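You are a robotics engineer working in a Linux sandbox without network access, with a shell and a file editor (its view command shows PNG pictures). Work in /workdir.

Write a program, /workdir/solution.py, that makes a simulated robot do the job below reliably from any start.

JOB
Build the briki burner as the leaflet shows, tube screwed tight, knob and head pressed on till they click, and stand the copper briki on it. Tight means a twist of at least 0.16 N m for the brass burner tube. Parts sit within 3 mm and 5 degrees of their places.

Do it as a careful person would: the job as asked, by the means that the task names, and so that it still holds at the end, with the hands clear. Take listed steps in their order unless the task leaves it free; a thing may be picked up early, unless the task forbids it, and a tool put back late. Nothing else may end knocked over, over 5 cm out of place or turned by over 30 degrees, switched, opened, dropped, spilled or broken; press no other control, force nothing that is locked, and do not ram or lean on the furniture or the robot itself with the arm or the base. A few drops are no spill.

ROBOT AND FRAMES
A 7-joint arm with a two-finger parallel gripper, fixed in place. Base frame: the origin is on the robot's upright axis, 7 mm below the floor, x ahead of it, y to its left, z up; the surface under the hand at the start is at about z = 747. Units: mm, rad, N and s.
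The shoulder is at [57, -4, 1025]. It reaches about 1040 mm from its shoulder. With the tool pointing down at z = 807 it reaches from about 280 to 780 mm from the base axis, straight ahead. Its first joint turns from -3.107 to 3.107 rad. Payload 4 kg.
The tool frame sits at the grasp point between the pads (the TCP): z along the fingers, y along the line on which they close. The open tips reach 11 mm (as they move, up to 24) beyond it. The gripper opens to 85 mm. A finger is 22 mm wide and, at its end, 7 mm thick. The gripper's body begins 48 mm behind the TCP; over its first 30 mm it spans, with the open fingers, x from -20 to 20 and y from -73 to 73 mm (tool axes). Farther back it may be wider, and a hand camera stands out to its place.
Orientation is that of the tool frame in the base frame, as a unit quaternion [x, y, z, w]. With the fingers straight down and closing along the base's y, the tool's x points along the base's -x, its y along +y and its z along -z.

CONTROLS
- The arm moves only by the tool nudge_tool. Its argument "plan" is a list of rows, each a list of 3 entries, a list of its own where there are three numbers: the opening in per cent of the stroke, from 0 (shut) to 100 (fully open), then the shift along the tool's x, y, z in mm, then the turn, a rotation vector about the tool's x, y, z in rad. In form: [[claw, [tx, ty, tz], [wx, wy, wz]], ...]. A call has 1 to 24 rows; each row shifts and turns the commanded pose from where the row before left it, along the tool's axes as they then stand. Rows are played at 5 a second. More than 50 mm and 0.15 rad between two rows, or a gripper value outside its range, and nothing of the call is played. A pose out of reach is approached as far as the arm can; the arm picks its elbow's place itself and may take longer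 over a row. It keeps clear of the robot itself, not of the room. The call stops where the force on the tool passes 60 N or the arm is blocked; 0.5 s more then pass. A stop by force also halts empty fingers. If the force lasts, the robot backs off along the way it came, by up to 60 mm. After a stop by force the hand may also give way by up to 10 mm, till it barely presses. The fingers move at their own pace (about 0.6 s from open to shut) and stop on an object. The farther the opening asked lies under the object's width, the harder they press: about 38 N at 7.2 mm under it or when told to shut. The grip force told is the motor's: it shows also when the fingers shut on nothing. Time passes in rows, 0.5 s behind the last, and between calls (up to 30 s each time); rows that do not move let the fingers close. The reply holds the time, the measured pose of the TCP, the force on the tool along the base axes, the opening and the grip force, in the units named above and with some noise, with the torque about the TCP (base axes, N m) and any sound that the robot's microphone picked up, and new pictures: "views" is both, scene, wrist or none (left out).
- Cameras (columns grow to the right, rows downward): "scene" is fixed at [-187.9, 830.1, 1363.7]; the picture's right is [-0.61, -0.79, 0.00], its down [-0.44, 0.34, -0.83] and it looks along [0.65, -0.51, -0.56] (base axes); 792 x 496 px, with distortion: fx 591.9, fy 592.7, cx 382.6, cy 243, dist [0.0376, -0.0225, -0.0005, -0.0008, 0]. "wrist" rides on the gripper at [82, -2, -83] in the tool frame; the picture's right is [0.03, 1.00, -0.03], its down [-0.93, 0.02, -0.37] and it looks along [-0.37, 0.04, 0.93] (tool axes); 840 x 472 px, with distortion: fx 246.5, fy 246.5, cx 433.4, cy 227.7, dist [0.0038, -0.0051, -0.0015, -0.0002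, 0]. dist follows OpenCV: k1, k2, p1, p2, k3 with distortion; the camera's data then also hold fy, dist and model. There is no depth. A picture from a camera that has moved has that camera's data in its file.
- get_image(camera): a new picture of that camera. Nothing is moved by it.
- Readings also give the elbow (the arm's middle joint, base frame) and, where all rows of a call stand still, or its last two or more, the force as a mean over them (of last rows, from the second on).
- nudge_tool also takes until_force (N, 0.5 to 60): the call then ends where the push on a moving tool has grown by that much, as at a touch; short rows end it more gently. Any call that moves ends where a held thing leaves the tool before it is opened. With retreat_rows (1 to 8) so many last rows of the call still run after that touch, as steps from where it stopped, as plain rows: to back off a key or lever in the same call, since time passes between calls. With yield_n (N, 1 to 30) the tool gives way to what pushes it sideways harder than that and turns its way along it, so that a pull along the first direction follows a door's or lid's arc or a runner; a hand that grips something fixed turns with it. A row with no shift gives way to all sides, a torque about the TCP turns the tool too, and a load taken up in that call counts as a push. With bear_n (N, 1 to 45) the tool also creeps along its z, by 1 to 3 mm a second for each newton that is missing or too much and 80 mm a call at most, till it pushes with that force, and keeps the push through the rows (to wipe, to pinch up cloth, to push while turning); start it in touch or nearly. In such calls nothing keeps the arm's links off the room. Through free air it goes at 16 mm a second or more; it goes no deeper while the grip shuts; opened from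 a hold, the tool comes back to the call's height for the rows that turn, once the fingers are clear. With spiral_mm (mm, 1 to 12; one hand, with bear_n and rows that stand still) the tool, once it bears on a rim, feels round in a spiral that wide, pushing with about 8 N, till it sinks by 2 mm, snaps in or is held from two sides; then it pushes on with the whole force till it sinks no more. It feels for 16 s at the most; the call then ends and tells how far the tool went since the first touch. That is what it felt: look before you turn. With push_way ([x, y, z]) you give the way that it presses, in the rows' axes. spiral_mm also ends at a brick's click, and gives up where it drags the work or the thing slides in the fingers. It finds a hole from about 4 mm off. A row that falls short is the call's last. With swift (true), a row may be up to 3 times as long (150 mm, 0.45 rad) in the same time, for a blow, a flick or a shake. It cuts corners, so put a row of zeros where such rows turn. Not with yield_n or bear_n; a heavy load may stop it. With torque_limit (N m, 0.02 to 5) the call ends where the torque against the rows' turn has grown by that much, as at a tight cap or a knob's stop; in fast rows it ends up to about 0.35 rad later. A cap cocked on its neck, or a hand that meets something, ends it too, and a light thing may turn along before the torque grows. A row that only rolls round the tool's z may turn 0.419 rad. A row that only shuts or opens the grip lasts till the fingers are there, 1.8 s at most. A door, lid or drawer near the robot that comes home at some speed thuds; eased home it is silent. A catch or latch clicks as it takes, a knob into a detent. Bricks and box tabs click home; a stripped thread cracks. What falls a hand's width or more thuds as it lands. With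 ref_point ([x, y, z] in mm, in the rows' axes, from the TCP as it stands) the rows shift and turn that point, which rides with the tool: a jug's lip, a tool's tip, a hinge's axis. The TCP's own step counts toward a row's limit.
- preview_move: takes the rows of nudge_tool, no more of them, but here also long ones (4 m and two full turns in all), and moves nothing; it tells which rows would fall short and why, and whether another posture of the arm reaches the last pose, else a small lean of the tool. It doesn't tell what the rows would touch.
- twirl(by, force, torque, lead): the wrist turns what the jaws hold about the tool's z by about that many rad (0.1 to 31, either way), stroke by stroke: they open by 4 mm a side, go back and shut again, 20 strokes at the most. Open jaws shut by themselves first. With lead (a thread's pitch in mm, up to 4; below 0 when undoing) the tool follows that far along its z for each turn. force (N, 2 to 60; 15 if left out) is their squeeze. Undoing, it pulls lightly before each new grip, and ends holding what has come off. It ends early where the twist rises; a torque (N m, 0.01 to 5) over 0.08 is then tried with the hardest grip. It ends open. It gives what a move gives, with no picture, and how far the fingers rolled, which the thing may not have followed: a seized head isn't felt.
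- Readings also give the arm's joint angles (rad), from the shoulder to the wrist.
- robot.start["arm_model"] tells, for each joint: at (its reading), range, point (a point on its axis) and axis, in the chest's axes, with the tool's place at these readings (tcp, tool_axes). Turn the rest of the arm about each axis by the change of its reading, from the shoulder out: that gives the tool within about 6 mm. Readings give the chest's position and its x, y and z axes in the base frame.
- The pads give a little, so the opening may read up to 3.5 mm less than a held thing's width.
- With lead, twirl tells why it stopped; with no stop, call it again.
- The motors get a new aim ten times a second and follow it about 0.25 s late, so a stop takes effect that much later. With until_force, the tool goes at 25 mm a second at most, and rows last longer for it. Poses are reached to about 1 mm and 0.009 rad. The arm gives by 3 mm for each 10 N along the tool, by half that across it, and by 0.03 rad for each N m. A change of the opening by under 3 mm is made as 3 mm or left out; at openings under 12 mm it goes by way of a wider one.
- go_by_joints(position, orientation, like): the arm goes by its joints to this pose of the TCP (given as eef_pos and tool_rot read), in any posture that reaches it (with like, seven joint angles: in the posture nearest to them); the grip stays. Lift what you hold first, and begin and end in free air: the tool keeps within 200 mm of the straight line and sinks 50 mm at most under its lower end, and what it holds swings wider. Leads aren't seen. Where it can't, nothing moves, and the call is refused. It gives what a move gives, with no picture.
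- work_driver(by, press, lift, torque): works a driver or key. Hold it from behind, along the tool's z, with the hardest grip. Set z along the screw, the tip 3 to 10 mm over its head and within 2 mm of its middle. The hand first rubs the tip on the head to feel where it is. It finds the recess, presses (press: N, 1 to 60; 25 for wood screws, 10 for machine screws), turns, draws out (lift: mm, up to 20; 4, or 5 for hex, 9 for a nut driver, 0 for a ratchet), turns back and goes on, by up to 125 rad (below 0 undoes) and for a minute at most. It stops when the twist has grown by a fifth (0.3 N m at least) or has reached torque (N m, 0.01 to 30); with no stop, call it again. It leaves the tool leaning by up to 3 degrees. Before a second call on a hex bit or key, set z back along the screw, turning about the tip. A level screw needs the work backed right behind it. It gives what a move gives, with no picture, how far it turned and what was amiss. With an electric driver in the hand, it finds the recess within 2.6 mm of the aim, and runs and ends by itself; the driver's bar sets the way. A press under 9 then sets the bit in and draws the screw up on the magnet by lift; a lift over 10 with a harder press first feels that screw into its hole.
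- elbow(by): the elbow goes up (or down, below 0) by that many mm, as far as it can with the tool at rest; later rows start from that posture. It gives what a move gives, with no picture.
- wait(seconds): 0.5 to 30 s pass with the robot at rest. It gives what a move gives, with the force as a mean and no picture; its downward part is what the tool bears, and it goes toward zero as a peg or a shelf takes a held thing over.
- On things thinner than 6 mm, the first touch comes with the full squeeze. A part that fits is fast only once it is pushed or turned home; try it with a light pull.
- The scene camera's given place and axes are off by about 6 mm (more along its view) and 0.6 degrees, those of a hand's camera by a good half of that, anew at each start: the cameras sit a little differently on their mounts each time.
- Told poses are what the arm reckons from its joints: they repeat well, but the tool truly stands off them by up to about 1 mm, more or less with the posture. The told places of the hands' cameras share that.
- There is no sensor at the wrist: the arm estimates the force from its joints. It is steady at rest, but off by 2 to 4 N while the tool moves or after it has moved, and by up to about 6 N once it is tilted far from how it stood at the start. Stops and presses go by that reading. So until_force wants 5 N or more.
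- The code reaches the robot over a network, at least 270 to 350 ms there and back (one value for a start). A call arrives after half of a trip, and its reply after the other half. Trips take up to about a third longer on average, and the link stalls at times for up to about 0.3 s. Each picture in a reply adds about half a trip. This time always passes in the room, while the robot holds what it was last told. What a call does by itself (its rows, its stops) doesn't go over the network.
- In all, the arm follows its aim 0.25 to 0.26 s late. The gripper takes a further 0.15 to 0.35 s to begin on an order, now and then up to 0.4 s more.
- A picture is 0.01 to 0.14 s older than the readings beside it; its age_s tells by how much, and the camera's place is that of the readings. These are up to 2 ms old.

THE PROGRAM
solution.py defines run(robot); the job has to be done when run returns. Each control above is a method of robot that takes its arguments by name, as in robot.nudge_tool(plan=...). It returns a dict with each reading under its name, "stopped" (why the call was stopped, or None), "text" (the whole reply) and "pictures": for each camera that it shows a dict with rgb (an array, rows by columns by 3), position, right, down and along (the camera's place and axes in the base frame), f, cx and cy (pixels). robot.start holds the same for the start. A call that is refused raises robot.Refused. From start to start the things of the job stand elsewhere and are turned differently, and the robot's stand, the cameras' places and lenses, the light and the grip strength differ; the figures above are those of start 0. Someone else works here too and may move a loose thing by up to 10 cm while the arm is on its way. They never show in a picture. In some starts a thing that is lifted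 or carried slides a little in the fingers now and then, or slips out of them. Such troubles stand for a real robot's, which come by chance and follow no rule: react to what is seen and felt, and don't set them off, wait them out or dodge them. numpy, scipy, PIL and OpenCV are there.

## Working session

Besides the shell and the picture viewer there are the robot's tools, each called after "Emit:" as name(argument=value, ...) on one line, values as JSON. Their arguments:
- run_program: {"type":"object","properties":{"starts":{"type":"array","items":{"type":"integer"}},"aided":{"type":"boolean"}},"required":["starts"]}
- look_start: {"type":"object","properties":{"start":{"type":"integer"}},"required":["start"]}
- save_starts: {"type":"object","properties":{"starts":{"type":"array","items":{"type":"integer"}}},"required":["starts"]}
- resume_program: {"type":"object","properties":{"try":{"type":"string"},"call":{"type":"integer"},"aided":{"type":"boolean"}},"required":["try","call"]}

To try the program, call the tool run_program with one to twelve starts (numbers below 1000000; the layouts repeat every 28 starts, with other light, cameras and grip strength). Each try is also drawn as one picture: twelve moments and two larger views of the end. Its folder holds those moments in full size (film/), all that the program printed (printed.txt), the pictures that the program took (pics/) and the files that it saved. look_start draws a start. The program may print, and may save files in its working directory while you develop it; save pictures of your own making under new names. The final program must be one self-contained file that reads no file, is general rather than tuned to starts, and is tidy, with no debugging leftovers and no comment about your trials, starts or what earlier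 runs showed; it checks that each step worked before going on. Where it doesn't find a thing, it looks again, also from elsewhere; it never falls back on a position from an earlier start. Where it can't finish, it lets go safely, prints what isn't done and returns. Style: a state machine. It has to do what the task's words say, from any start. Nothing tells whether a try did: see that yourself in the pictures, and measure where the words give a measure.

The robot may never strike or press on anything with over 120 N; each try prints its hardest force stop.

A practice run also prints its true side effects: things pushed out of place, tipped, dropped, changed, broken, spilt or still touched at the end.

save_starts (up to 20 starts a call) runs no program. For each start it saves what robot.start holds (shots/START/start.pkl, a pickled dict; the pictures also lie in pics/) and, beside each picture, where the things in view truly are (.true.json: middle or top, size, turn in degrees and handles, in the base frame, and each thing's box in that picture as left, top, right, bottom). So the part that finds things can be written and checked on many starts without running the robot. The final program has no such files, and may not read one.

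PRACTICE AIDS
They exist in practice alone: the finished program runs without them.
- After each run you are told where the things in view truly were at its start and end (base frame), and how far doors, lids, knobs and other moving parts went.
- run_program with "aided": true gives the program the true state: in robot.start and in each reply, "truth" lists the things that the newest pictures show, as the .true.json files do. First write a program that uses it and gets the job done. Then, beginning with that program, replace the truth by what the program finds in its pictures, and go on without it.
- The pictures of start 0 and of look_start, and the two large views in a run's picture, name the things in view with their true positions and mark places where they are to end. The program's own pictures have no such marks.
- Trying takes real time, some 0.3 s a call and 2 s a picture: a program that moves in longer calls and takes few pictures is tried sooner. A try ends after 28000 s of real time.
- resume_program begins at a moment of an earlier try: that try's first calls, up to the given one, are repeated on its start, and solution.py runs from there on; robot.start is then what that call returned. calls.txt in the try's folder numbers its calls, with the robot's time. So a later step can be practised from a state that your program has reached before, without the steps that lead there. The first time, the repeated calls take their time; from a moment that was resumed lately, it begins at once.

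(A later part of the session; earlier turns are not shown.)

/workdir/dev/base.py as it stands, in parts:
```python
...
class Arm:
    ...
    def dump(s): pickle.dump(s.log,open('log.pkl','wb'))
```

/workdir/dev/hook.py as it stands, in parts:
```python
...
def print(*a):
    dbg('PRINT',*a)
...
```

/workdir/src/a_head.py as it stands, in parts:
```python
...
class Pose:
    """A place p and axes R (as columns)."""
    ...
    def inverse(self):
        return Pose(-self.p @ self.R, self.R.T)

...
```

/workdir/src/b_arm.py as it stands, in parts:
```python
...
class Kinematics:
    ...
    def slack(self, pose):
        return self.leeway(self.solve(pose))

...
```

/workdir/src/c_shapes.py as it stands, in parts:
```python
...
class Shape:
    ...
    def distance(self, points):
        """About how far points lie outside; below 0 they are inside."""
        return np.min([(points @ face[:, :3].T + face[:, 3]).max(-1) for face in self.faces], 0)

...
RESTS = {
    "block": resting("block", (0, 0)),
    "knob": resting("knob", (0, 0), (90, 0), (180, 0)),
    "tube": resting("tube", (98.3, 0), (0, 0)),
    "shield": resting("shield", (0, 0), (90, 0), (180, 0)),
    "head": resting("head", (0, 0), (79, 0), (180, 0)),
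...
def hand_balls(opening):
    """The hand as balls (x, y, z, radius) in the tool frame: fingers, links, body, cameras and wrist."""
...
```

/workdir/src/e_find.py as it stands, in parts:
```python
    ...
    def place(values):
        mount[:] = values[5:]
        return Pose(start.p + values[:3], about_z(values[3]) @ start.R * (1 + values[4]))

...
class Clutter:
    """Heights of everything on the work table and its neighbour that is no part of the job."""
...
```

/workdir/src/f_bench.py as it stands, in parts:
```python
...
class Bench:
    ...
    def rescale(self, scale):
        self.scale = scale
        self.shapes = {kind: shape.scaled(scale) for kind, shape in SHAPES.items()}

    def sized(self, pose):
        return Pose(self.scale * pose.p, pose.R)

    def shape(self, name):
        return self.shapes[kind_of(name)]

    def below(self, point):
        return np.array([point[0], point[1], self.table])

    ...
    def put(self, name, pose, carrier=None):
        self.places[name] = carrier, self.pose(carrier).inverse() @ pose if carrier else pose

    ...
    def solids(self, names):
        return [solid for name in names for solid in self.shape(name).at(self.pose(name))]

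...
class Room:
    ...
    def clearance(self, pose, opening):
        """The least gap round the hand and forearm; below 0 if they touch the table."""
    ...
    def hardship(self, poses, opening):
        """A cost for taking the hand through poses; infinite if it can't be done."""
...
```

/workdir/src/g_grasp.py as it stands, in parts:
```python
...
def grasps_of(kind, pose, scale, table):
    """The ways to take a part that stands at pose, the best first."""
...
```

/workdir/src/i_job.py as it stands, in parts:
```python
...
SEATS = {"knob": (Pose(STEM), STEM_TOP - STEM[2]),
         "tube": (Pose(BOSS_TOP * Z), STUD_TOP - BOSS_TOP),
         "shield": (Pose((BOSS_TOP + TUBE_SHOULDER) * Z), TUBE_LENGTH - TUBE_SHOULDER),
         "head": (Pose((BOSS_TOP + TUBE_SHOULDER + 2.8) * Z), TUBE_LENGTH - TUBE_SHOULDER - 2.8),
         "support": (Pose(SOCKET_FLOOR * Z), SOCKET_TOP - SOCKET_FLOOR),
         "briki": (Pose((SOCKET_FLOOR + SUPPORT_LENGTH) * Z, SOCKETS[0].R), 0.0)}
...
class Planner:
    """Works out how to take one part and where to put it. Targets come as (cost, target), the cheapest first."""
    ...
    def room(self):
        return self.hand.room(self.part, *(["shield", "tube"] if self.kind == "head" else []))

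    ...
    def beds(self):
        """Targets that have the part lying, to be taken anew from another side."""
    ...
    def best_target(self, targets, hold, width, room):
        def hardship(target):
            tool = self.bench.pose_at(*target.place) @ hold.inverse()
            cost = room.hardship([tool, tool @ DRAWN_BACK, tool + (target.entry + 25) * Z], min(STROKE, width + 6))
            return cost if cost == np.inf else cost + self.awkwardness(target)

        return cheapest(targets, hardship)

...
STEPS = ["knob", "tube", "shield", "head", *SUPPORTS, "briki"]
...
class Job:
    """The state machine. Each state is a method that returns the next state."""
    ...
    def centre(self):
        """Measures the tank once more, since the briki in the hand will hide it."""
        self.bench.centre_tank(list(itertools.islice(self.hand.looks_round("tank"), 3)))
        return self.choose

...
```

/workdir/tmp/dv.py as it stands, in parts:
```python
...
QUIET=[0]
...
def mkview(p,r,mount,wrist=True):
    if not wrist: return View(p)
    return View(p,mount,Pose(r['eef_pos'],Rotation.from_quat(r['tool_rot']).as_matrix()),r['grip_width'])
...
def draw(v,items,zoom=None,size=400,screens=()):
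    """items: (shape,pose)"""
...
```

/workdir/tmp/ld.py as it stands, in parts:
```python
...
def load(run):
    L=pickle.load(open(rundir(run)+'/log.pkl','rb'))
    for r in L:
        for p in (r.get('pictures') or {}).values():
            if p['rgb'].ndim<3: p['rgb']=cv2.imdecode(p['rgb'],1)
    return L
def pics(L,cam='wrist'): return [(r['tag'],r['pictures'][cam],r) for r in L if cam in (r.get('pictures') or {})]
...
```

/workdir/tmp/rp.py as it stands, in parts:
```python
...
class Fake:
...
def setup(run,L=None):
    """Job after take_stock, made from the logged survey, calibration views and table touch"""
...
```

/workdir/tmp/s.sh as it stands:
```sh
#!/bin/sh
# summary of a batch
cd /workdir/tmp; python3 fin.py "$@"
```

Emit:
run_program(starts=[132,133,134,135,136,137,138,139,140,141,142,143], aided=true)

```text
start 132: the program ran to its end; ended at 744 s after 285 calls; force stops 0; side effects: none; picture: runs/045_start132/film.png
truly, at the start (base frame, mm): blue burner tank middle [562.0, 449.0, 772.0], turned -68.0 degrees; steel wind shield middle [432.0, 557.0, 743.0], turned 59.0 degrees; black pot support middle [494.0, 170.0, 790.0], turned -34.0 degrees; black pot support middle [518.0, 205.0, 790.0], turned -34.0 degrees; black pot support middle [542.0, 240.0, 790.0], turned -34.0 degrees; copper briki middle [724.0, 313.0, 789.0], turned -31.0 degrees; black valve knob middle [499.0, 315.0, 744.0], turned -101.0 degrees; brass burner tube middle [368.0, 678.0, 747.0], turned 71.0 degrees; brass burner head middle [292.0, 348.0, 744.0], turned -83.0 degrees; pepper mill middle [276.0, 496.0, 824.0], turned -173.0 degrees; brass thumb nut middle [70.0, 550.0, 743.0], turned -41.0 degrees; blue trough lid middle [251.0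, 644.0, 749.0], turned 48.0 degrees; brass thumb nut middle [-11.0, 585.0, 743.0], turned -72.0 degrees; batter sieve middle [188.0, 699.0, 744.0], turned 55.0 degrees; batter trough middle [110.0, 729.0, 758.0], turned 52.0 degrees
truly, at the end (base frame, mm): blue burner tank middle [503.0, 437.0, 772.0], turned -68.0 degrees; steel wind shield middle [504.0, 438.0, 851.0], turned 2.0 degrees; black pot support middle [498.0, 395.0, 830.0], turned -98.0 degrees; black pot support middle [469.0, 464.0, 830.0], turned 142.0 degrees; black pot support middle [544.0, 453.0, 830.0], turned 22.0 degrees; copper briki middle [498.0, 394.0, 933.0], turned -97.0 degrees; black valve knob middle [456.0, 418.0, 795.0], turned -142.0 degrees; brass burner tube middle [503.0, 437.0, 828.0], turned -48.0 degrees; brass burner head middle [503.0, 437.0, 856.0], turned -77.0 degrees; pepper mill middle [276.0, 496.0, 824.0], turned -173.0 degrees; briki burner leaflet middle [729.0, 591.0, 858.0], turned -39.0 degrees; small parts block middle [532.0, 196.0, 748.0], turned -34.0 degrees

start 133: the program ran to its end; ended at 950 s after 323 calls; force stops 0; side effects: none; picture: runs/045_start133/film.png
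truly, at the start (base frame, mm): blue burner tank middle [542.0, 403.0, 771.0], turned 61.0 degrees; steel wind shield middle [431.0, 263.0, 742.0], turned 116.0 degrees; black pot support middle [445.0, 160.0, 790.0], turned -46.0 degrees; black pot support middle [475.0, 190.0, 790.0], turned -46.0 degrees; black pot support middle [506.0, 219.0, 790.0], turned -46.0 degrees; copper briki middle [665.0, 254.0, 788.0], turned 113.0 degrees; black valve knob middle [349.0, 368.0, 743.0], turned -22.0 degrees; brass burner tube middle [330.0, 542.0, 746.0], turned -39.0 degrees; brass burner head middle [427.0, 558.0, 743.0], turned 134.0 degrees; small parts block middle [487.0, 177.0, 747.0], turned -46.0 degrees; tumbler middle [200.0, 501.0, 779.0], turned 0.0 degrees; blue trough lid middle [347.0, 657.0, 748.0], turned 17.0 degrees; briki burner leaflet middle [739.0, 586.0, 865.0], turned -48.0 degrees
truly, at the end (base frame, mm): blue burner tank middle [542.0, 403.0, 771.0], turned 61.0 degrees; steel wind shield middle [543.0, 403.0, 851.0], turned 56.0 degrees; black pot support middle [445.0, 160.0, 790.0], turned -46.0 degrees; black pot support middle [475.0, 190.0, 790.0], turned -46.0 degrees; black pot support middle [506.0, 219.0, 790.0], turned -46.0 degrees; copper briki middle [665.0, 254.0, 788.0], turned 113.0 degrees; black valve knob middle [587.0, 378.0, 795.0], turned -37.0 degrees; brass burner tube middle [542.0, 403.0, 828.0], turned -146.0 degrees; brass burner head middle [475.0, 554.0, 743.0], turned -143.0 degrees; blue trough lid middle [347.0, 658.0, 748.0], turned 17.0 degrees; briki burner leaflet middle [739.0, 586.0, 865.0], turned -48.0 degrees; tumbler middle [200.0, 501.0, 779.0], turned 0.0 degrees; batter sieve middle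 [240.0, 717.0, 743.0], turned 45.0 degrees; batter trough middle [191.0, 776.0, 755.0], turned 41.0 degrees; small parts block middle [487.0, 177.0, 747.0], turned -46.0 degrees

start 134: the program ran to its end; ended at 635 s after 245 calls; force stops 0; side effects: none; picture: runs/045_start134/film.png
truly, at the start (base frame, mm): blue burner tank middle [459.0, 175.0, 780.0], turned -154.0 degrees; steel wind shield middle [524.0, 431.0, 751.0], turned 82.0 degrees; black pot support middle [605.0, 46.0, 798.0], turned -46.0 degrees; black pot support middle [635.0, 75.0, 798.0], turned -46.0 degrees; black pot support middle [666.0, 105.0, 798.0], turned -46.0 degrees; copper briki middle [735.0, 179.0, 797.0], turned 139.0 degrees; black valve knob middle [656.0, 280.0, 752.0], turned 125.0 degrees; brass burner tube middle [525.0, 308.0, 755.0], turned -62.0 degrees; brass burner head middle [537.0, 19.0, 752.0], turned 46.0 degrees; blue trough lid middle [309.0, 518.0, 757.0], turned 52.0 degrees; batter sieve middle [261.0, 591.0, 752.0], turned 45.0 degrees; brass thumb nut middle [55.0, 527.0, 751.0], turned -70.0 degrees; batter trough middle [185.0, 621.0, 765.0], turned 48.0 degrees
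truly, at the end (base frame, mm): blue burner tank middle [459.0, 175.0, 780.0], turned -154.0 degrees; steel wind shield middle [459.0, 175.0, 859.0], turned 47.0 degrees; black pot support middle [416.0, 177.0, 838.0], turned 176.0 degrees; black pot support middle [483.0, 211.0, 838.0], turned 56.0 degrees; black pot support middle [479.0, 136.0, 838.0], turned -64.0 degrees; copper briki middle [415.0, 179.0, 941.0], turned 175.0 degrees; black valve knob middle [437.0, 220.0, 803.0], turned 69.0 degrees; brass burner tube middle [459.0, 175.0, 836.0], turned -179.0 degrees; brass burner head middle [459.0, 175.0, 864.0], turned -167.0 degrees; small parts block middle [647.0, 63.0, 756.0], turned -46.0 degrees

start 135: the program ran to its end; ended at 808 s after 346 calls; force stops 0; side effects: none; picture: runs/045_start135/film.png
truly, at the start (base frame, mm): blue burner tank middle [555.0, 347.0, 780.0], turned 60.0 degrees; steel wind shield middle [272.0, 463.0, 750.0], turned 137.0 degrees; black pot support middle [721.0, 243.0, 799.0], turned -174.0 degrees; black pot support middle [726.0, 201.0, 799.0], turned -174.0 degrees; black pot support middle [730.0, 158.0, 799.0], turned -174.0 degrees; copper briki middle [566.0, 152.0, 798.0], turned 54.0 degrees; black valve knob middle [393.0, 347.0, 752.0], turned -44.0 degrees; brass burner tube middle [381.0, 528.0, 755.0], turned 92.0 degrees; brass burner head middle [334.0, 374.0, 752.0], turned -34.0 degrees; blue trough lid middle [324.0, 612.0, 757.0], turned 33.0 degrees; brass thumb nut middle [91.0, 595.0, 750.0], turned -85.0 degrees; batter sieve middle [231.0, 658.0, 752.0], turned 37.0 degrees
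truly, at the end (base frame, mm): blue burner tank middle [555.0, 347.0, 780.0], turned 60.0 degrees; steel wind shield middle [555.0, 347.0, 860.0], turned 121.0 degrees; black pot support middle [555.0, 304.0, 839.0], turned -90.0 degrees; black pot support middle [518.0, 368.0, 839.0], turned 150.0 degrees; black pot support middle [592.0, 368.0, 839.0], turned 30.0 degrees; copper briki middle [594.0, 370.0, 944.0], turned 30.0 degrees; black valve knob middle [600.0, 321.0, 804.0], turned 7.0 degrees; brass burner tube middle [555.0, 347.0, 837.0], turned 64.0 degrees; brass burner head middle [555.0, 347.0, 865.0], turned 4.0 degrees; small parts block middle [708.0, 199.0, 756.0], turned -174.0 degrees

start 136: the program ran to its end; ended at 615 s after 252 calls; force stops 0; side effects: none; picture: runs/045_start136/film.png
truly, at the start (base frame, mm): blue burner tank middle [556.0, 372.0, 775.0], turned 40.0 degrees; steel wind shield middle [434.0, 188.0, 747.0], turned -64.0 degrees; black pot support middle [748.0, 183.0, 793.0], turned 47.0 degrees; black pot support middle [718.0, 211.0, 793.0], turned 47.0 degrees; black pot support middle [688.0, 239.0, 793.0], turned 47.0 degrees; copper briki middle [616.0, 96.0, 792.0], turned 22.0 degrees; black valve knob middle [540.0, 134.0, 748.0], turned -133.0 degrees; brass burner tube middle [380.0, 464.0, 751.0], turned 40.0 degrees; brass burner head middle [295.0, 290.0, 748.0], turned -78.0 degrees; pepper mill middle [696.0, 2.0, 828.0], turned 94.0 degrees; small parts block middle [729.0, 224.0, 752.0], turned 47.0 degrees
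truly, at the end (base frame, mm): blue burner tank middle [556.0, 372.0, 775.0], turned 40.0 degrees; steel wind shield middle [556.0, 372.0, 851.0], turned -55.0 degrees; black pot support middle [598.0, 380.0, 831.0], turned 10.0 degrees; black pot support middle [542.0, 333.0, 831.0], turned -110.0 degrees; black pot support middle [529.0, 404.0, 831.0], turned 130.0 degrees; copper briki middle [598.0, 381.0, 931.0], turned 11.0 degrees; black valve knob middle [588.0, 335.0, 798.0], turned -35.0 degrees; brass burner tube middle [556.0, 372.0, 829.0], turned 25.0 degrees; brass burner head middle [556.0, 372.0, 856.0], turned -84.0 degrees; briki burner leaflet middle [771.0, 508.0, 873.0], turned -37.0 degrees; small parts block middle [729.0, 223.0, 752.0], turned 47.0 degrees

start 137: the program ran to its end; ended at 641 s after 249 calls; force stops 0; side effects: none; picture: runs/045_start137/film.png
truly, at the start (base frame, mm): blue burner tank middle [522.0, 475.0, 781.0], turned 105.0 degrees; steel wind shield middle [192.0, 486.0, 754.0], turned 144.0 degrees; black pot support middle [719.0, 279.0, 798.0], turned 42.0 degrees; black pot support middle [692.0, 308.0, 798.0], turned 42.0 degrees; black pot support middle [666.0, 337.0, 798.0], turned 42.0 degrees; copper briki middle [520.0, 199.0, 797.0], turned -123.0 degrees; black valve knob middle [413.0, 341.0, 755.0], turned 21.0 degrees; brass burner tube middle [323.0, 404.0, 758.0], turned 160.0 degrees; brass burner head middle [311.0, 555.0, 755.0], turned -38.0 degrees
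truly, at the end (base frame, mm): blue burner tank middle [522.0, 475.0, 781.0], turned 105.0 degrees; steel wind shield middle [522.0, 476.0, 854.0], turned 143.0 degrees; black pot support middle [532.0, 513.0, 835.0], turned 75.0 degrees; black pot support middle [550.0, 447.0, 835.0], turned -45.0 degrees; black pot support middle [483.0, 465.0, 835.0], turned -165.0 degrees; copper briki middle [534.0, 515.0, 930.0], turned 73.0 degrees; black valve knob middle [568.0, 487.0, 803.0], turned -34.0 degrees; brass burner tube middle [522.0, 475.0, 833.0], turned 48.0 degrees; brass burner head middle [522.0, 475.0, 859.0], turned -54.0 degrees; briki burner leaflet middle [633.0, 688.0, 873.0], turned -41.0 degrees

start 138: the program ran to its end; ended at 708 s after 266 calls; force stops 0; side effects: none; picture: runs/045_start138/film.png
truly, at the start (base frame, mm): blue burner tank middle [381.0, 321.0, 783.0], turned -166.0 degrees; steel wind shield middle [321.0, 540.0, 755.0], turned -143.0 degrees; black pot support middle [527.0, 177.0, 801.0], turned -59.0 degrees; black pot support middle [563.0, 198.0, 801.0], turned -59.0 degrees; black pot support middle [598.0, 219.0, 801.0], turned -59.0 degrees; copper briki middle [763.0, 189.0, 800.0], turned -32.0 degrees; black valve knob middle [271.0, 432.0, 757.0], turned -86.0 degrees; brass burner tube middle [463.0, 438.0, 759.0], turned -98.0 degrees; brass burner head middle [509.0, 501.0, 757.0], turned 44.0 degrees; brass thumb nut middle [61.0, 508.0, 756.0], turned -85.0 degrees
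truly, at the end (base frame, mm): blue burner tank middle [381.0, 321.0, 783.0], turned -166.0 degrees; steel wind shield middle [381.0, 322.0, 860.0], turned -71.0 degrees; black pot support middle [411.0, 350.0, 840.0], turned 44.0 degrees; black pot support middle [391.0, 281.0, 840.0], turned -76.0 degrees; black pot support middle [342.0, 333.0, 840.0], turned 164.0 degrees; copper briki middle [340.0, 335.0, 940.0], turned 163.0 degrees; black valve knob middle [369.0, 369.0, 806.0], turned -103.0 degrees; brass burner tube middle [381.0, 321.0, 838.0], turned 57.0 degrees; brass burner head middle [381.0, 321.0, 865.0], turned -108.0 degrees

start 139: the program ran to its end; ended at 685 s after 259 calls; force stops 0; side effects: none; picture: runs/045_start139/film.png
truly, at the start (base frame, mm): blue burner tank middle [424.0, 436.0, 775.0], turned -27.0 degrees; steel wind shield middle [365.0, 594.0, 749.0], turned -33.0 degrees; black pot support middle [703.0, 321.0, 791.0], turned 48.0 degrees; black pot support middle [675.0, 347.0, 791.0], turned 48.0 degrees; black pot support middle [647.0, 372.0, 791.0], turned 48.0 degrees; copper briki middle [548.0, 296.0, 791.0], turned 58.0 degrees; black valve knob middle [188.0, 444.0, 750.0], turned -123.0 degrees; brass burner tube middle [228.0, 497.0, 753.0], turned -158.0 degrees; brass burner head middle [284.0, 291.0, 750.0], turned -25.0 degrees; pepper mill middle [375.0, 237.0, 831.0], turned 164.0 degrees; small parts block middle [685.0, 358.0, 754.0], turned 48.0 degrees
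truly, at the end (base frame, mm): blue burner tank middle [424.0, 436.0, 775.0], turned -27.0 degrees; steel wind shield middle [424.0, 436.0, 846.0], turned -46.0 degrees; black pot support middle [385.0, 434.0, 827.0], turned -177.0 degrees; black pot support middle [444.0, 404.0, 827.0], turned -57.0 degrees; black pot support middle [441.0, 470.0, 827.0], turned 63.0 degrees; copper briki middle [446.0, 403.0, 919.0], turned -56.0 degrees; black valve knob middle [403.0, 395.0, 796.0], turned -150.0 degrees; brass burner tube middle [424.0, 436.0, 825.0], turned 20.0 degrees; brass burner head middle [424.0, 436.0, 850.0], turned -69.0 degrees; pepper mill middle [375.0, 237.0, 831.0], turned 164.0 degrees; briki burner leaflet middle [652.0, 634.0, 877.0], turned -46.0 degrees

start 140: the program ran to its end; ended at 641 s after 259 calls; force stops 0; side effects: none; picture: runs/045_start140/film.png
truly, at the start (base frame, mm): blue burner tank middle [469.0, 463.0, 785.0], turned -52.0 degrees; steel wind shield middle [198.0, 496.0, 756.0], turned -61.0 degrees; black pot support middle [535.0, 336.0, 804.0], turned -27.0 degrees; black pot support middle [554.0, 374.0, 804.0], turned -27.0 degrees; black pot support middle [574.0, 412.0, 804.0], turned -27.0 degrees; copper briki middle [317.0, 340.0, 803.0], turned -100.0 degrees; black valve knob middle [252.0, 387.0, 757.0], turned -21.0 degrees; brass burner tube middle [349.0, 538.0, 760.0], turned 141.0 degrees; brass burner head middle [387.0, 581.0, 757.0], turned 62.0 degrees; blue trough lid middle [212.0, 642.0, 762.0], turned 46.0 degrees; brass thumb nut middle [24.0, 637.0, 755.0], turned -75.0 degrees
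truly, at the end (base frame, mm): blue burner tank middle [469.0, 462.0, 785.0], turned -52.0 degrees; steel wind shield middle [468.0, 462.0, 865.0], turned -69.0 degrees; black pot support middle [503.0, 490.0, 844.0], turned 38.0 degrees; black pot support middle [475.0, 419.0, 844.0], turned -81.0 degrees; black pot support middle [428.0, 479.0, 844.0], turned 158.0 degrees; copper briki middle [476.0, 418.0, 949.0], turned -80.0 degrees; black valve knob middle [428.0, 430.0, 809.0], turned -135.0 degrees; brass burner tube middle [469.0, 462.0, 842.0], turned -55.0 degrees; brass burner head middle [469.0, 462.0, 870.0], turned 9.0 degrees; small parts block middle [570.0, 366.0, 761.0], turned -27.0 degrees; briki burner leaflet middle [665.0, 698.0, 888.0], turned -46.0 degrees

start 141: the program ran to its end; ended at 844 s after 297 calls; force stops 0; side effects: none; picture: runs/045_start141/film.png
truly, at the start (base frame, mm): blue burner tank middle [495.0, 357.0, 768.0], turned -21.0 degrees; steel wind shield middle [461.0, 621.0, 742.0], turned -132.0 degrees; black pot support middle [640.0, 158.0, 784.0], turned -9.0 degrees; black pot support middle [645.0, 194.0, 784.0], turned -9.0 degrees; black pot support middle [651.0, 231.0, 784.0], turned -9.0 degrees; copper briki middle [847.0, 307.0, 783.0], turned -98.0 degrees; black valve knob middle [495.0, 522.0, 744.0], turned -3.0 degrees; brass burner tube middle [610.0, 431.0, 746.0], turned -96.0 degrees; brass burner head middle [536.0, 200.0, 744.0], turned -139.0 degrees; small parts block middle [660.0, 192.0, 747.0], turned -9.0 degrees
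truly, at the end (base frame, mm): blue burner tank middle [495.0, 356.0, 768.0], turned -21.0 degrees; steel wind shield middle [495.0, 357.0, 837.0], turned 161.0 degrees; black pot support middle [509.0, 391.0, 819.0], turned 68.0 degrees; black pot support middle [457.0, 350.0, 819.0], turned -172.0 degrees; black pot support middle [519.0, 327.0, 819.0], turned -51.0 degrees; copper briki middle [830.0, 293.0, 757.0], turned -147.0 degrees; black valve knob middle [479.0, 315.0, 789.0], turned -8.0 degrees; brass burner tube middle [495.0, 356.0, 817.0], turned -108.0 degrees; brass burner head middle [495.0, 356.0, 842.0], turned -163.0 degrees; small parts block middle [660.0, 192.0, 747.0], turned -9.0 degrees; tumbler middle [896.0, 60.0, 781.0], turned -106.0 degrees; pepper mill middle [365.0, 496.0, 825.0], turned 101.0 degrees; briki burner leaflet middle [845.0, 626.0, 871.0], turned -41.0 degrees

start 142: the program ran to its end; ended at 653 s after 253 calls; force stops 0; side effects: none; picture: runs/045_start142/film.png
truly, at the start (base frame, mm): blue burner tank middle [579.0, 355.0, 775.0], turned -37.0 degrees; steel wind shield middle [407.0, 479.0, 748.0], turned 59.0 degrees; black pot support middle [554.0, 181.0, 791.0], turned -59.0 degrees; black pot support middle [587.0, 201.0, 791.0], turned -59.0 degrees; black pot support middle [620.0, 221.0, 791.0], turned -59.0 degrees; copper briki middle [729.0, 120.0, 790.0], turned -145.0 degrees; black valve knob middle [671.0, 412.0, 750.0], turned 73.0 degrees; brass burner tube middle [479.0, 280.0, 752.0], turned -141.0 degrees; brass burner head middle [537.0, 74.0, 750.0], turned -81.0 degrees; tumbler middle [350.0, 335.0, 786.0], turned 144.0 degrees; small parts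 block middle [595.0, 188.0, 753.0], turned -59.0 degrees; blue trough lid middle [371.0, 574.0, 755.0], turned 40.0 degrees; brass thumb nut middle [190.0, 541.0, 750.0], turned -85.0 degrees
truly, at the end (base frame, mm): blue burner tank middle [580.0, 355.0, 775.0], turned -37.0 degrees; steel wind shield middle [580.0, 355.0, 846.0], turned 126.0 degrees; black pot support middle [595.0, 319.0, 827.0], turned -67.0 degrees; black pot support middle [541.0, 359.0, 827.0], turned 173.0 degrees; black pot support middle [602.0, 385.0, 827.0], turned 53.0 degrees; copper briki middle [596.0, 320.0, 920.0], turned -65.0 degrees; black valve knob middle [552.0, 318.0, 796.0], turned 80.0 degrees; brass burner tube middle [580.0, 355.0, 826.0], turned -60.0 degrees; brass burner head middle [580.0, 355.0, 850.0], turned -75.0 degrees; small parts block middle [595.0, 188.0, 753.0], turned -59.0 degrees; tumbler middle [350.0, 335.0, 786.0], turned 144.0 degrees; briki burner leaflet middle [776.0, 558.0, 877.0], turned -47.0 degrees

start 143: the program ran to its end; ended at 579 s after 225 calls; force stops 0; side effects: none; picture: runs/045_start143/film.png
truly, at the start (base frame, mm): blue burner tank middle [398.0, 257.0, 784.0], turned 22.0 degrees; steel wind shield middle [570.0, 392.0, 756.0], turned 168.0 degrees; black pot support middle [698.0, 164.0, 802.0], turned 161.0 degrees; black pot support middle [684.0, 126.0, 802.0], turned 161.0 degrees; black pot support middle [671.0, 87.0, 802.0], turned 161.0 degrees; copper briki middle [541.0, 177.0, 801.0], turned 36.0 degrees; black valve knob middle [344.0, 464.0, 757.0], turned 1.0 degrees; brass burner tube middle [310.0, 405.0, 760.0], turned -147.0 degrees; brass burner head middle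 [532.0, 530.0, 757.0], turned 67.0 degrees; small parts block middle [669.0, 131.0, 761.0], turned 161.0 degrees; briki burner leaflet middle [778.0, 417.0, 875.0], turned -46.0 degrees; blue trough lid middle [309.0, 600.0, 763.0], turned 52.0 degrees
truly, at the end (base frame, mm): blue burner tank middle [398.0, 257.0, 784.0], turned 22.0 degrees; steel wind shield middle [570.0, 392.0, 756.0], turned 168.0 degrees; black pot support middle [698.0, 164.0, 802.0], turned 161.0 degrees; black pot support middle [684.0, 126.0, 802.0], turned 161.0 degrees; black pot support middle [671.0, 87.0, 802.0], turned 161.0 degrees; copper briki middle [541.0, 177.0, 801.0], turned 36.0 degrees; black valve knob middle [416.0, 211.0, 806.0], turned -37.0 degrees; brass burner tube middle [501.0, 223.0, 760.0], turned -173.0 degrees; brass burner head middle [532.0, 530.0, 757.0], turned 67.0 degrees; brass thumb nut middle [107.0, 568.0, 756.0], turned -100.0 degrees; blue trough lid middle [309.0, 600.0, 763.0], turned 52.0 degrees
```

```bash
cd /workdir; tmp/s.sh 045 | cut -c1-200; cat > tmp/v.sh <<'E'
#!/bin/sh
# v.sh RUN from : log without calls
grep -vE "REFUSED|^  #|^      \|" /workdir/runs/$1/out.txt | sed -n "/$2/,\$p" | sed 's/np.float64//g; s/\.0,/,/g; s/\.0\]/]/g' | tr -s ' ' | cut -c1-${W:-170} | grep -vE "^STATE (approach|pick|carry|lower|release|go_on|recover|choose)"
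E
chmod +x tmp/v.sh; tmp/v.sh 045_start133 "STATE choose head" | head -70
```

```text
045_start132 L20 t744 F40 snaps2 ref1 briki off0.6 yaw1 tilt1 dz 1 1 -0 1 0,1,1 0
     1 knob: the tank is no longer where it was seen
045_start133 L21 t950 F22 snaps1 ref0 briki off236.1 yaw82 tilt0 dz 0 0 -1 -112 -41,-41,-41 -145
     1 heard: thud
     1 head: it slipped out of the fingers
     6 head: it is no longer where it was seen
     1 Not done: head, support 1, support 2, support 3, briki.
045_start134 L22 t635 F27 snaps2 ref1 briki off0.4 yaw-1 tilt0 dz 1 1 -0 1 1,1,1 1
045_start135 L23 t808 F39 snaps2 ref0 briki off0.7 yaw0 tilt0 dz -0 0 -0 -0 -1,-1,-1 0
     1 tube: it slipped out of the fingers
     1 head: it slipped out of the fingers
045_start136 L24 t615 F32 snaps2 ref0 briki off0.9 yaw1 tilt0 dz 1 1 -0 -0 0,1,1 1
045_start137 L25 t641 F27 snaps2 ref1 briki off0.9 yaw-2 tilt0 dz 0 0 -1 -1 -1,-1,0 -0
045_start138 L26 t708 F26 snaps2 ref0 briki off1.5 yaw-1 tilt0 dz -0 1 -1 -1 -1,-1,-1 -0
045_start139 L27 t685 F33 snaps2 ref0 briki off0.6 yaw1 tilt0 dz 1 1 0 1 1,0,0 0
     1 support 2: it slipped out of the fingers
045_start140 L0 t641 F35 snaps2 ref1 briki off0.8 yaw2 tilt0 dz 1 1 -0 -0 0,0,0 0
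045_start141 L1 t844 F38 snaps2 ref1 briki off369.7 yaw-96 tilt97 dz 1 1 -0 0 -0,1,1 -156
     1 briki: it slipped out of the fingers
     7 briki: there is no way to take it
     1 Not done: briki.
045_start142 L2 t653 F34 snaps2 ref0 briki off1.3 yaw2 tilt0 dz 0 0 -1 -1 -1,-1,-1 -1
045_start143 L3 t579 F38 snaps1 ref0 briki off151.1 yaw44 tilt0 dz 1 -72 -104 -107 -39,-39,-39 -137
     3 tube: it slipped out of the fingers
     1 heard: thud
     1 tube: it slipped out of the fingers
     1 heard: thud
     3 tube: it was not found
     1 Not done: tube, shield, head, support 1, support 2, support 3, briki.
grasp seats 0.01 0.00
sight head [ 0.15 -0.46 0. 0. ] q 0.88 in 0.86 shown 1.00 ERR [-0.3 -0.3 -0.1] 0.0 tilt 0
sight head [ 0.27 -0.2 0. 0. ] q 0.89 in 0.86 shown 1.00 ERR [-0. -0.5 -0.1] 0.0 tilt 0
PRINT head: it slipped out of the fingers
STATE find head
spot head [([412, 731, 753], 180, 0.38), ([410, 745, 748], 79, 0.29), ([419, 735, 748], 79, 0.29)] ERR [-0.2 1.5 -0.1] 0.0 tilt 180
spot head [([412, 730, 753], 180, 0.37), ([419, 735, 748], 79, 0.24)] ERR [-0.2 1.2 -0.1] 0.0 tilt 180
spot head [([411, 730, 753], 180, 0.39), ([418, 736, 748], 79, 0.24)] ERR [-0.7 1.2 -0.1] 0.0 tilt 180
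grasp seats inf None
grasp stands inf None
grasp beds inf None
grasp clearings 12.25 2.75
sight head [ 1.19 -3.06 0. 0. ] q 0.45 in 0.98 shown 1.00 ERR [ 0.5 -1.9 -0.1] 0.0 tilt 180
sight head [-0.61 -0.23 0. 0. ] q 0.42 in 0.98 shown 1.00 ERR [-0.1 -2.1 -0.1] 0.0 tilt 180
height -0.1 entry 0.0
 TRUE head [2.98 0.21 1.01] tilt 180 vs 180 w 32.4
STATE find head
spot head [([457, 582, 748], 79, 0.27), ([454, 586, 748], 79, 0.27), ([455, 585, 748], 79, 0.27)] ERR [2.8 1.9 6.9] 0.0 tilt 180
spot head [([458, 580, 748], 79, 0.26), ([456, 584, 748], 79, 0.25), ([454, 569, 748], 79, 0.24)] ERR [3. 1.4 6.9] 0.0 tilt 180
spot head [([436, 567, 748], 79, 0.22), ([436, 567, 748], 79, 0.21)] ERR [-2.3 -1.9 6.9] 0.0 tilt 180
spot head []
STATE survey head
STATE take_stock head
spot drum (array([542.05, 403.52, 732.76]), (0.2710302361424871))
tank [ 0.13 -0.33 0. -0. ] q 0.97 n 155 shown 0.67 ERR [0.2 0.2 0. ] -0.3 tilt 0
tank [ 0.13 -0.33 0. -0.01] q 0.97 n 155 shown 0.67 ERR [0.2 0.2 0. ] -0.3 tilt 0
spot block [([488, 178, 733], 0, 0.67), ([488, 178, 733], 0, 0.66), ([488, 178, 733], 0, 0.66)] 
slots [0.92 0.9 0.89]
spot briki [([683, 213, 733], 0, 0.68), ([683, 213, 733], 0, 0.4)] ERR [0.7 0. 0.6] 0.0 tilt 0
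spot head [([446, 577, 753], 180, 0.52), ([447, 587, 748], 79, 0.35), ([452, 588, 748], 79, 0.32)] ERR [ 0.4 1.7 -0.1] 0.0 tilt 180
grasp seats inf None
grasp stands inf None
grasp beds inf None
grasp clearings 10.96 3.14
sight head [-1.93 -3.02 0. 0. ] q 0.44 in 0.98 shown 1.00 ERR [-1.6 -1.3 -0.1] 0.0 tilt 180
sight head [2.65 0.01 0. 0. ] q 0.37 in 0.98 shown 1.00 ERR [ 1.1 -1.3 -0.1] 0.0 tilt 180
height -0.3 entry 0.0
 TRUE head [ 0.86 0.01 -0.39] tilt 180 vs 180 w 32.4
STATE find head
spot head [([453, 584, 748], 79, 0.27), ([455, 582, 748], 79, 0.27), ([456, 582, 748], 79, 0.27)] ERR [1.7 3. 6.9] 0.0 tilt 180
spot head [([435, 566, 748], 79, 0.24), ([458, 580, 748], 79, 0.24), ([435, 565, 748], 79, 0.24)] ERR [-3.2 -1.6 6.9] 0.0 tilt 180
spot head [([436, 565, 748], 79, 0.23), ([435, 566, 748], 79, 0.22)] ERR [-2.2 -1.7 6.9] 0.0 tilt 180
spot head [([437, 564, 748], 79, 0.22), ([437, 565, 748], 79, 0.22), ([437, 564, 748], 79, 0.21)] ERR [-2.1 -1.9 6.9] 0.0 tilt 180
grasp seats inf None
grasp stands inf None
grasp beds 0.58 1.44
sight head [ 1.57 1.83 0. -0. ] q 0.48 in 0.98 shown 1.00 ERR [-0.6 -0.1 6.9] 0.0 tilt 180
sight head [0. 0. 0. 0.] q 0.00 in 0.00 shown 1.00 ERR [-70.6 45.9 6.9] 0.0 tilt 180
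PRINT head: it is no longer where it was seen
STATE find head
STATE survey head
STATE take_stock head
spot drum (array([541.64, 403.52, 732.76]), (0.30984754785647745))
tank [-0.21 -0.39 0. 0. ] q 0.99 n 127 shown 0.56 ERR [-0.6 0.1 0. ] -0.2 tilt 0
tank [-0.21 -0.4 0. -0.01] q 0.99 n 128 shown 0.56 ERR [-0.6 0.1 0. ] -0.2 tilt 0
spot block [([487, 177, 733], 0, 0.76), ([487, 177, 733], 0, 0.73), ([487, 177, 733], 0, 0.73)] ERR [ 0.4 0.4 -0.2] 179.9 tilt 0
slots [0.91 0.84 0.79]
spot briki [([683, 213, 733], 0, 0.7), ([683, 213, 733], 0, 0.41)] ERR [0.4 0.2 0.6] 0.2 tilt 0
spot head [([520, 526, 753], 180, 0.52), ([524, 534, 748], 79, 0.34), ([526, 533, 748], 79, 0.32)] ERR [-0. 1.9 -0.1] 0.0 tilt 180
grasp seats inf None
grasp stands inf None
grasp beds inf None
grasp clearings 11.16 3.14
sight head [ 0.44 -2.95 0. 0. ] q 0.45 in 0.98 shown 1.00 ERR [ 0.4 -1. -0.1] 0.0 tilt 180
sight head [-0.57 -0.87 0. 0. ] q 0.39 in 0.98 shown 1.00 ERR [-0.1 -1.9 -0.1] 0.0 tilt 180
height -0.2 entry 0.0
 TRUE head [ 2.34 0.41 -0.28] tilt 180 vs 180 w 32.4
STATE find head
spot head [([484, 564, 748], 79, 0.27), ([485, 563, 748], 79, 0.26), ([477, 567, 748], 79, 0.25)] ERR [2.1 2.3 6.9] 0.0 tilt 180
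spot head [([485, 562, 748], 79, 0.25), ([486, 561, 748], 79, 0.24), ([475, 554, 753], 180, 0.24)] ERR [2.5 2. 6.9] 0.0 tilt 180
```

```bash
cd /workdir; W=150 tmp/v.sh 045_start141 "STATE centre briki" | head -24; echo; grep -n -A12 "STATE pick briki" runs/045_start141/out.txt | tr -s ' ' | cut -c1-150; echo ======;  W=130 tmp/v.sh 045_start143 "STATE choose tube" | grep -v "^sight\|seats inf" | head -50; grep -B4 "slipped out" runs/045_start143/out.txt | grep "#" | tr -s ' ' | cut -c1-120
```

```text
STATE centre briki
centre [0.15 0.37 0. 0. ] q 0.76 n 186 in 0.87 ERR [-0.3 0.4 0. ] -0.6 tilt 0
grasp seats 0.96 0.52
sight briki [ 0.31 1.5 0. -0. ] q 0.82 in 0.95 shown 0.86 ERR [-0.6 0.7 0.5] -0.3 tilt 0
sight briki [ 0.37 0.15 0. -0.01] q 0.83 in 0.98 shown 0.73 ERR [-0.2 0.9 0.5] -0.7 tilt 0
PRINT briki: it slipped out of the fingers
STATE find briki
spot briki [([835, 354, 771], 97, 0.64), ([835, 354, 771], 97, 0.64), ([837, 356, 771], 97, 0.47)] ERR [-27.7 40.2 62.3] 0.0 tilt 97
spot briki [([834, 354, 771], 97, 0.66), ([834, 354, 771], 97, 0.63), ([836, 356, 771], 97, 0.41)] ERR [-28.1 39.8 62.3] 0.0 tilt 97
grasp seats inf None
grasp stands inf None
grasp beds inf None
grasp clearings inf None
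PRINT briki: there is no way to take it
STATE find briki
spot briki [([836, 354, 771], 97, 0.67), ([834, 353, 771], 97, 0.46), ([835, 354, 771], 97, 0.41)] ERR [-26.4 40.4 62.3] 0.0 tilt 97
spot briki [([834, 353, 771], 97, 0.59), ([834, 353, 771], 97, 0.57), ([834, 353, 771], 97, 0.34)] ERR [-28.8 39. 62.3] 0.0 tilt 97
grasp seats inf None
grasp stands inf None
grasp beds inf None
grasp clearings inf None
PRINT briki: there is no way to take it
STATE find briki
STATE survey briki

397:STATE pick briki
398- #183 go<move<pick t619 [849.6, 345.2, 843.8] F [-2.3, 2.0, 1.4] w 75.1 q3 -0.01
399- #184 go<feel<pick {'until_force': 10} t622 [848.8, 344.7, 807.6] F [-0.3, -0.4, -0.1] w 74.8 q3 -0.01
400- #185 grip<pick t624 [848.9, 344.4, 807.5] F [-0.4, 0.5, 0.5] w 53.5 q3 -0.01
401- #186 go<move<rise t626 [848.9, 344.8, 852.5] F [-2.4, 0.2, -1.8] w 53.5 q3 -0.01
402-STATE carry briki
403- #187 swing<travel<carry t629 [736.4, 376.5, 908.2] F [-0.8, -0.5, 1.7] w 0.0 q3 0.03
404- | stopped: the held thing left the tool; the commanded pose is now the measured one
405-PRINT briki: it slipped out of the fingers
406-STATE recover briki
407- #188 grip<recover t630 [736.7, 375.4, 905.7] F [-0.9, 0.9, 0.9] w 0.0 q3 0.03
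408- #189 go<move<rise t632 [736.5, 374.5, 956.1] F [0.3, 0.6, -1.4] w 0.0 q3 0.04
409-STATE find briki
======
grasp stands 1.36 1.18
height 1.7 entry 0.0
 TRUE tube [ 0.76 -0.95 1.39] tilt 8 vs 0 w 21.1
grasp seats 0.21 0.00
PRINT tube: it slipped out of the fingers
STATE find tube
spot tube [([364, 420, 764], 98, 0.74)] ERR [-1. 0.3 -0.5] -100.1 tilt 98
grasp stands inf None
grasp beds 0.70 1.70
height 0.1 entry 0.0
 TRUE tube [-0.26 0.94 -0.49] tilt 98 vs 98 w 21.1
STATE find tube
spot tube [([398, 447, 764], 98, 0.65)] ERR [-1.2 1. -0.5] -115.2 tilt 98
spot tube [([398, 447, 764], 98, 0.63)] ERR [-1.2 0.9 -0.5] -115.0 tilt 98
grasp stands 2.65 0.92
PRINT tube: it slipped out of the fingers
STATE find tube
STATE survey tube
STATE take_stock tube
spot drum (array([398.69, 256.59, 747.26]), (0.4230811460491137))
tank [-0.43 0.49 0. -0. ] q 0.92 n 191 shown 0.98 ERR [0.3 0.1 0. ] 0.0 tilt 0
tank [-0.44 0.49 0. -0.01] q 0.92 n 191 shown 0.98 ERR [0.3 0.1 0. ] 0.0 tilt 0
spot block [([670, 133, 747], 0, 0.71), ([670, 133, 747], 0, 0.71), ([670, 133, 747], 0, 0.71)] 
slots [0.96 0.93 0.94]
spot briki [([509, 152, 747], 0, 0.44), ([509, 153, 747], 0, 0.18)] ERR [ 2. 0.2 -0.8] 0.8 tilt 0
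spot head [([531, 531, 747], 0, 0.97)] ERR [-0.7 1.2 -0.1] 0.0 tilt 0
spot shield [([571, 393, 747], 0, 0.78)] ERR [ 0.9 0.7 -0.7] 0.0 tilt 0
spot tube [([400, 417, 764], 98, 0.48), ([410, 408, 747], 0, 0.26), ([105, 567, 747], 0, 0.18)] ERR [-0.1 0. -0.5] 88.5 tilt 98
grasp stands 1.31 1.18
PRINT tube: it slipped out of the fingers
STATE find tube
spot tube [([431, 507, 764], 98, 0.75)] ERR [-1.1 0.9 -0.5] 90.2 tilt 98
grasp stands 1.00 0.92
PRINT tube: it slipped out of the fingers
STATE find tube
spot tube []
spot tube []
spot tube []
propped tube [525.54 531.38 770.59] 144 0.50 ERR [ 41.3 310. -12.9] 178.5 tilt 98
spot tube []
propped tube [528.74 526.24 772.86] 148 0.61 ERR [ 32.3 317.8 -11.7] -114.3 tilt 98
STATE survey tube
STATE take_stock tube
spot drum (array([398.23, 255.17, 747.26]), (0.42494010369949176))
tank [-0.25 1.32 0. 0. ] q 0.90 n 185 shown 0.92 ERR [-0. -0.5 0. ] 0.1 tilt 0
tank [-0.25 1.31 0. -0.01] q 0.90 n 185 shown 0.92 ERR [-0. -0.5 0. ] 0.1 tilt 0
spot block [([670, 133, 747], 0, 0.65), ([670, 133, 747], 0, 0.65), ([670, 133, 747], 0, 0.65)] 
slots [0.82 0.87 0.88]
spot briki [([508, 152, 747], 0, 0.6), ([509, 152, 747], 0, 0.19)] ERR [ 1.3 -0.2 -0.8] 1.1 tilt 0
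spot head [([531, 531, 747], 0, 0.82)] ERR [-0.9 0.7 -0.1] 0.0 tilt 0
 #79 go<move<rise t228 [367.5, 449.6, 838.2] F [-0.7, 1.0, -1.5] w 21.1 q3 -0.03
 #80 go<move<travel t230 [381.5, 354.3, 879.2] F [0.5, 1.8, 0.9] w 0.0 q3 0.02
 #108 go<move<travel t312 [377.7, 404.4, 900.7] F [-0.7, 0.0, -0.7] w 21.1 q3 -0.06
 #109 swing<travel<carry t315 [324.0, 398.0, 823.7] F [-0.7, 0.4, -0.1] w 21.1 q3 -0.03
 #110 swing<travel<carry t317 [346.4, 403.0, 837.9] F [0.1, 0.4, 0.4] w 0.0 q3 -0.11
 #126 go<move<rise t375 [431.3, 389.1, 823.5] F [-1.2, 1.3, -1.0] w 21.1 q3 0.00
 #127 swing<travel<carry t378 [434.2, 489.2, 812.2] F [-2.3, 2.2, 1.1] w 0.0 q3 0.08
 #138 go<move<travel t409 [440.8, 463.2, 979.2] F [-1.5, 0.6, -0.1] w 0.0 q3 0.04
```

```bash
cd /workdir/tmp
cat >> rp.py <<'E'
import os
def cached(run):
    """like setup, but quick the second time"""
    f='/workdir/tmp/cal_%s.pkl'%run
    if not os.path.exists(f):
        q=QUIET[0];QUIET[0]=1;job,L,P,V=setup(run);QUIET[0]=q;b=job.bench
        pickle.dump((b.mount,b.table,b.scale,{n:(c,p.p,p.R) for n,(c,p) in b.places.items()},b.clutter.__dict__),open(f,'wb'));return job,L,P,V
    L=load(run);P=pics(L);job=Job(Fake(L));b=job.bench;b.mount[:],b.centre[2],s,pl,c=pickle.load(open(f,'rb'));b.rescale(s)
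    b.places={n:(c_,Pose(p,R)) for n,(c_,p,R) in pl.items()};b.clutter=Clutter.__new__(Clutter);b.clutter.__dict__.update(c)
    V=lambda k:mkview(P[k][1],P[k][2],b.mount)
    b.first_views=job.overview=[V(k) for k in range(1,7)];b.first_solids=b.solids(b.places)
    return job,L,P,V
def tr(r,kind): return [t for t in r.get('truth') or [] if t['name'].endswith(kind)]
E
cat > t65.py <<'E'
from rp import *
job,L,P,V=cached('045_start133');b=job.bench
for n in STEPS[:3]: b.places[n]=('tank',b.sized(SEATS[n][0]))
pose=Pose([446,577,b.table])@b.sized(RESTS['head'][2]);b.put('head',pose)
pl=Planner(job.hand,'head');room=pl.room();T=pl.beds();print(len(T))
G=grasps_of('head',pose,b.scale,b.table);print(len(G))
for g in G:
    if abs(g.tool.R[1,1])<.99: continue
    tool=pose@g.tool;B=hand_balls(round(g.opening));hold=g.tool.inverse()
    tt=[t.place[1]@g.tool for c,t in T[:20]]
    print('%.0f'%np.degrees(g.slant),'h %.1f'%room.hardship([tool,tool+45*Z],g.opening),'slack %.1f clr %.1f'%(pl.kinematics.slack(tool),room.clearance(tool,g.opening)),'own %.1f'%(b.shape('head').distance(g.tool(B[:,:3]))-B[:,3]).min(),'bed lean',[round(180-np.degrees(t.tilt)) for t in tt[::10]],'clr',max(room.clearance(t,38) for t in tt),'best %.1f'%pl.best_target(T,hold,g.width,room)[0])
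E
python3 t65.py
```

```text
200
360
180 h 0.1 slack 0.4 clr 25.1 own 7.9 bed lean [101, 80] clr -1.0 best inf
180 h 0.1 slack 0.4 clr 25.1 own 7.9 bed lean [101, 80] clr -1.0 best inf
172 h 0.1 slack 0.6 clr 20.8 own 7.9 bed lean [108, 88] clr -1.0 best inf
172 h 0.5 slack 0.2 clr 30.0 own 7.8 bed lean [94, 72] clr -1.0 best inf
172 h 0.5 slack 0.2 clr 30.0 own 7.9 bed lean [94, 72] clr -1.0 best inf
172 h 0.2 slack 0.6 clr 20.8 own 7.8 bed lean [108, 88] clr -1.0 best inf
165 h 0.2 slack 0.7 clr 17.9 own 7.9 bed lean [116, 95] clr -1.0 best inf
165 h inf slack -0.2 clr 21.8 own 7.8 bed lean [86, 65] clr -1.0 best 0.9
165 h inf slack -0.2 clr 30.0 own 7.9 bed lean [86, 65] clr -1.0 best inf
165 h 0.2 slack 0.7 clr 17.9 own 7.8 bed lean [116, 95] clr -1.0 best inf
158 h 0.2 slack 0.7 clr 16.1 own 7.9 bed lean [124, 103] clr -1.0 best inf
158 h inf slack -0.2 clr 8.3 own 7.8 bed lean [78, 57] clr 1.8334726656733338 best 0.7
158 h inf slack -0.2 clr 30.0 own 7.9 bed lean [78, 57] clr -1.0 best inf
158 h 0.3 slack 0.7 clr 13.4 own 7.8 bed lean [124, 103] clr -1.0 best inf
150 h inf slack -0.2 clr -2.3 own 7.8 bed lean [71, 50] clr 19.32440450674186 best 0.7
150 h inf slack -0.2 clr 30.0 own 7.8 bed lean [71, 50] clr -1.0 best inf
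150 h 0.3 slack 0.6 clr 13.6 own 7.8 bed lean [131, 110] clr -1.0 best inf
150 h 0.6 slack 0.6 clr 6.8 own 7.8 bed lean [131, 110] clr -1.0 best inf
142 h inf slack -0.2 clr -12.0 own 7.8 bed lean [63, 42] clr 28.724588961237018 best 0.5
142 h inf slack -0.2 clr 27.5 own 7.9 bed lean [63, 42] clr 3.4977343283785203 best 0.7
142 h 0.3 slack 0.6 clr 12.0 own 7.9 bed lean [139, 118] clr -1.0 best inf
142 h 1.1 slack 0.6 clr 4.1 own 7.8 bed lean [139, 118] clr -1.0 best inf
135 h 0.6 slack 0.7 clr 7.3 own 7.8 bed lean [146, 125] clr -1.0 best inf
135 h inf slack -0.2 clr -25.4 own 7.9 bed lean [56, 35] clr 30.0 best 0.4
135 h inf slack -0.2 clr 10.8 own 7.8 bed lean [56, 35] clr 11.978265310581854 best 0.7
135 h inf slack 0.7 clr -0.4 own 7.9 bed lean [146, 125] clr -1.0 best inf
128 h inf slack 0.7 clr -1.8 own 7.8 bed lean [154, 132] clr -1.0 best inf
128 h inf slack -0.2 clr -1.0 own 7.9 bed lean [48, 28] clr 30.0 best 0.3
128 h inf slack -0.2 clr -21.7 own 7.8 bed lean [48, 28] clr 21.84915373012388 best 0.5
128 h inf slack 0.8 clr -1.0 own 7.9 bed lean [154, 132] clr -1.0 best inf
```

```bash
cd /workdir/tmp; cat > t66.py <<'E'
from rp import *
job,L,P,V=cached('045_start133');b=job.bench;print(b.scale)
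ims=[];ks=[k for k,p in enumerate(P) if tr(p[2],'head') and tr(p[2],'head')[0]['tilt']>170 and 'survey' not in p[0]]
print(ks)
for k in ks[:12]:
    t=tr(P[k][2],'head')[0];pose=Pose(b.below(t['centre']))@b.sized(RESTS['head'][2])
    ims.append(draw(V(k),[(b.shape('head'),pose)],size=320))
cv2.imwrite('a.jpg',np.vstack([np.hstack(ims[i:i+4]) for i in (0,4,8)]))
E
python3 t66.py
```

```text
1.01511454016565
[33, 34, 35, 36, 37, 38, 39, 40, 41, 48, 49, 50, 51, 52, 53, 54, 55, 62, 63, 64, 65, 66, 67, 68, 69, 70, 71, 72, 73, 74, 75, 76, 77, 78, 79, 80, 81, 82, 83, 84, 85, 86, 87, 88, 89, 90, 91, 92, 93]
```

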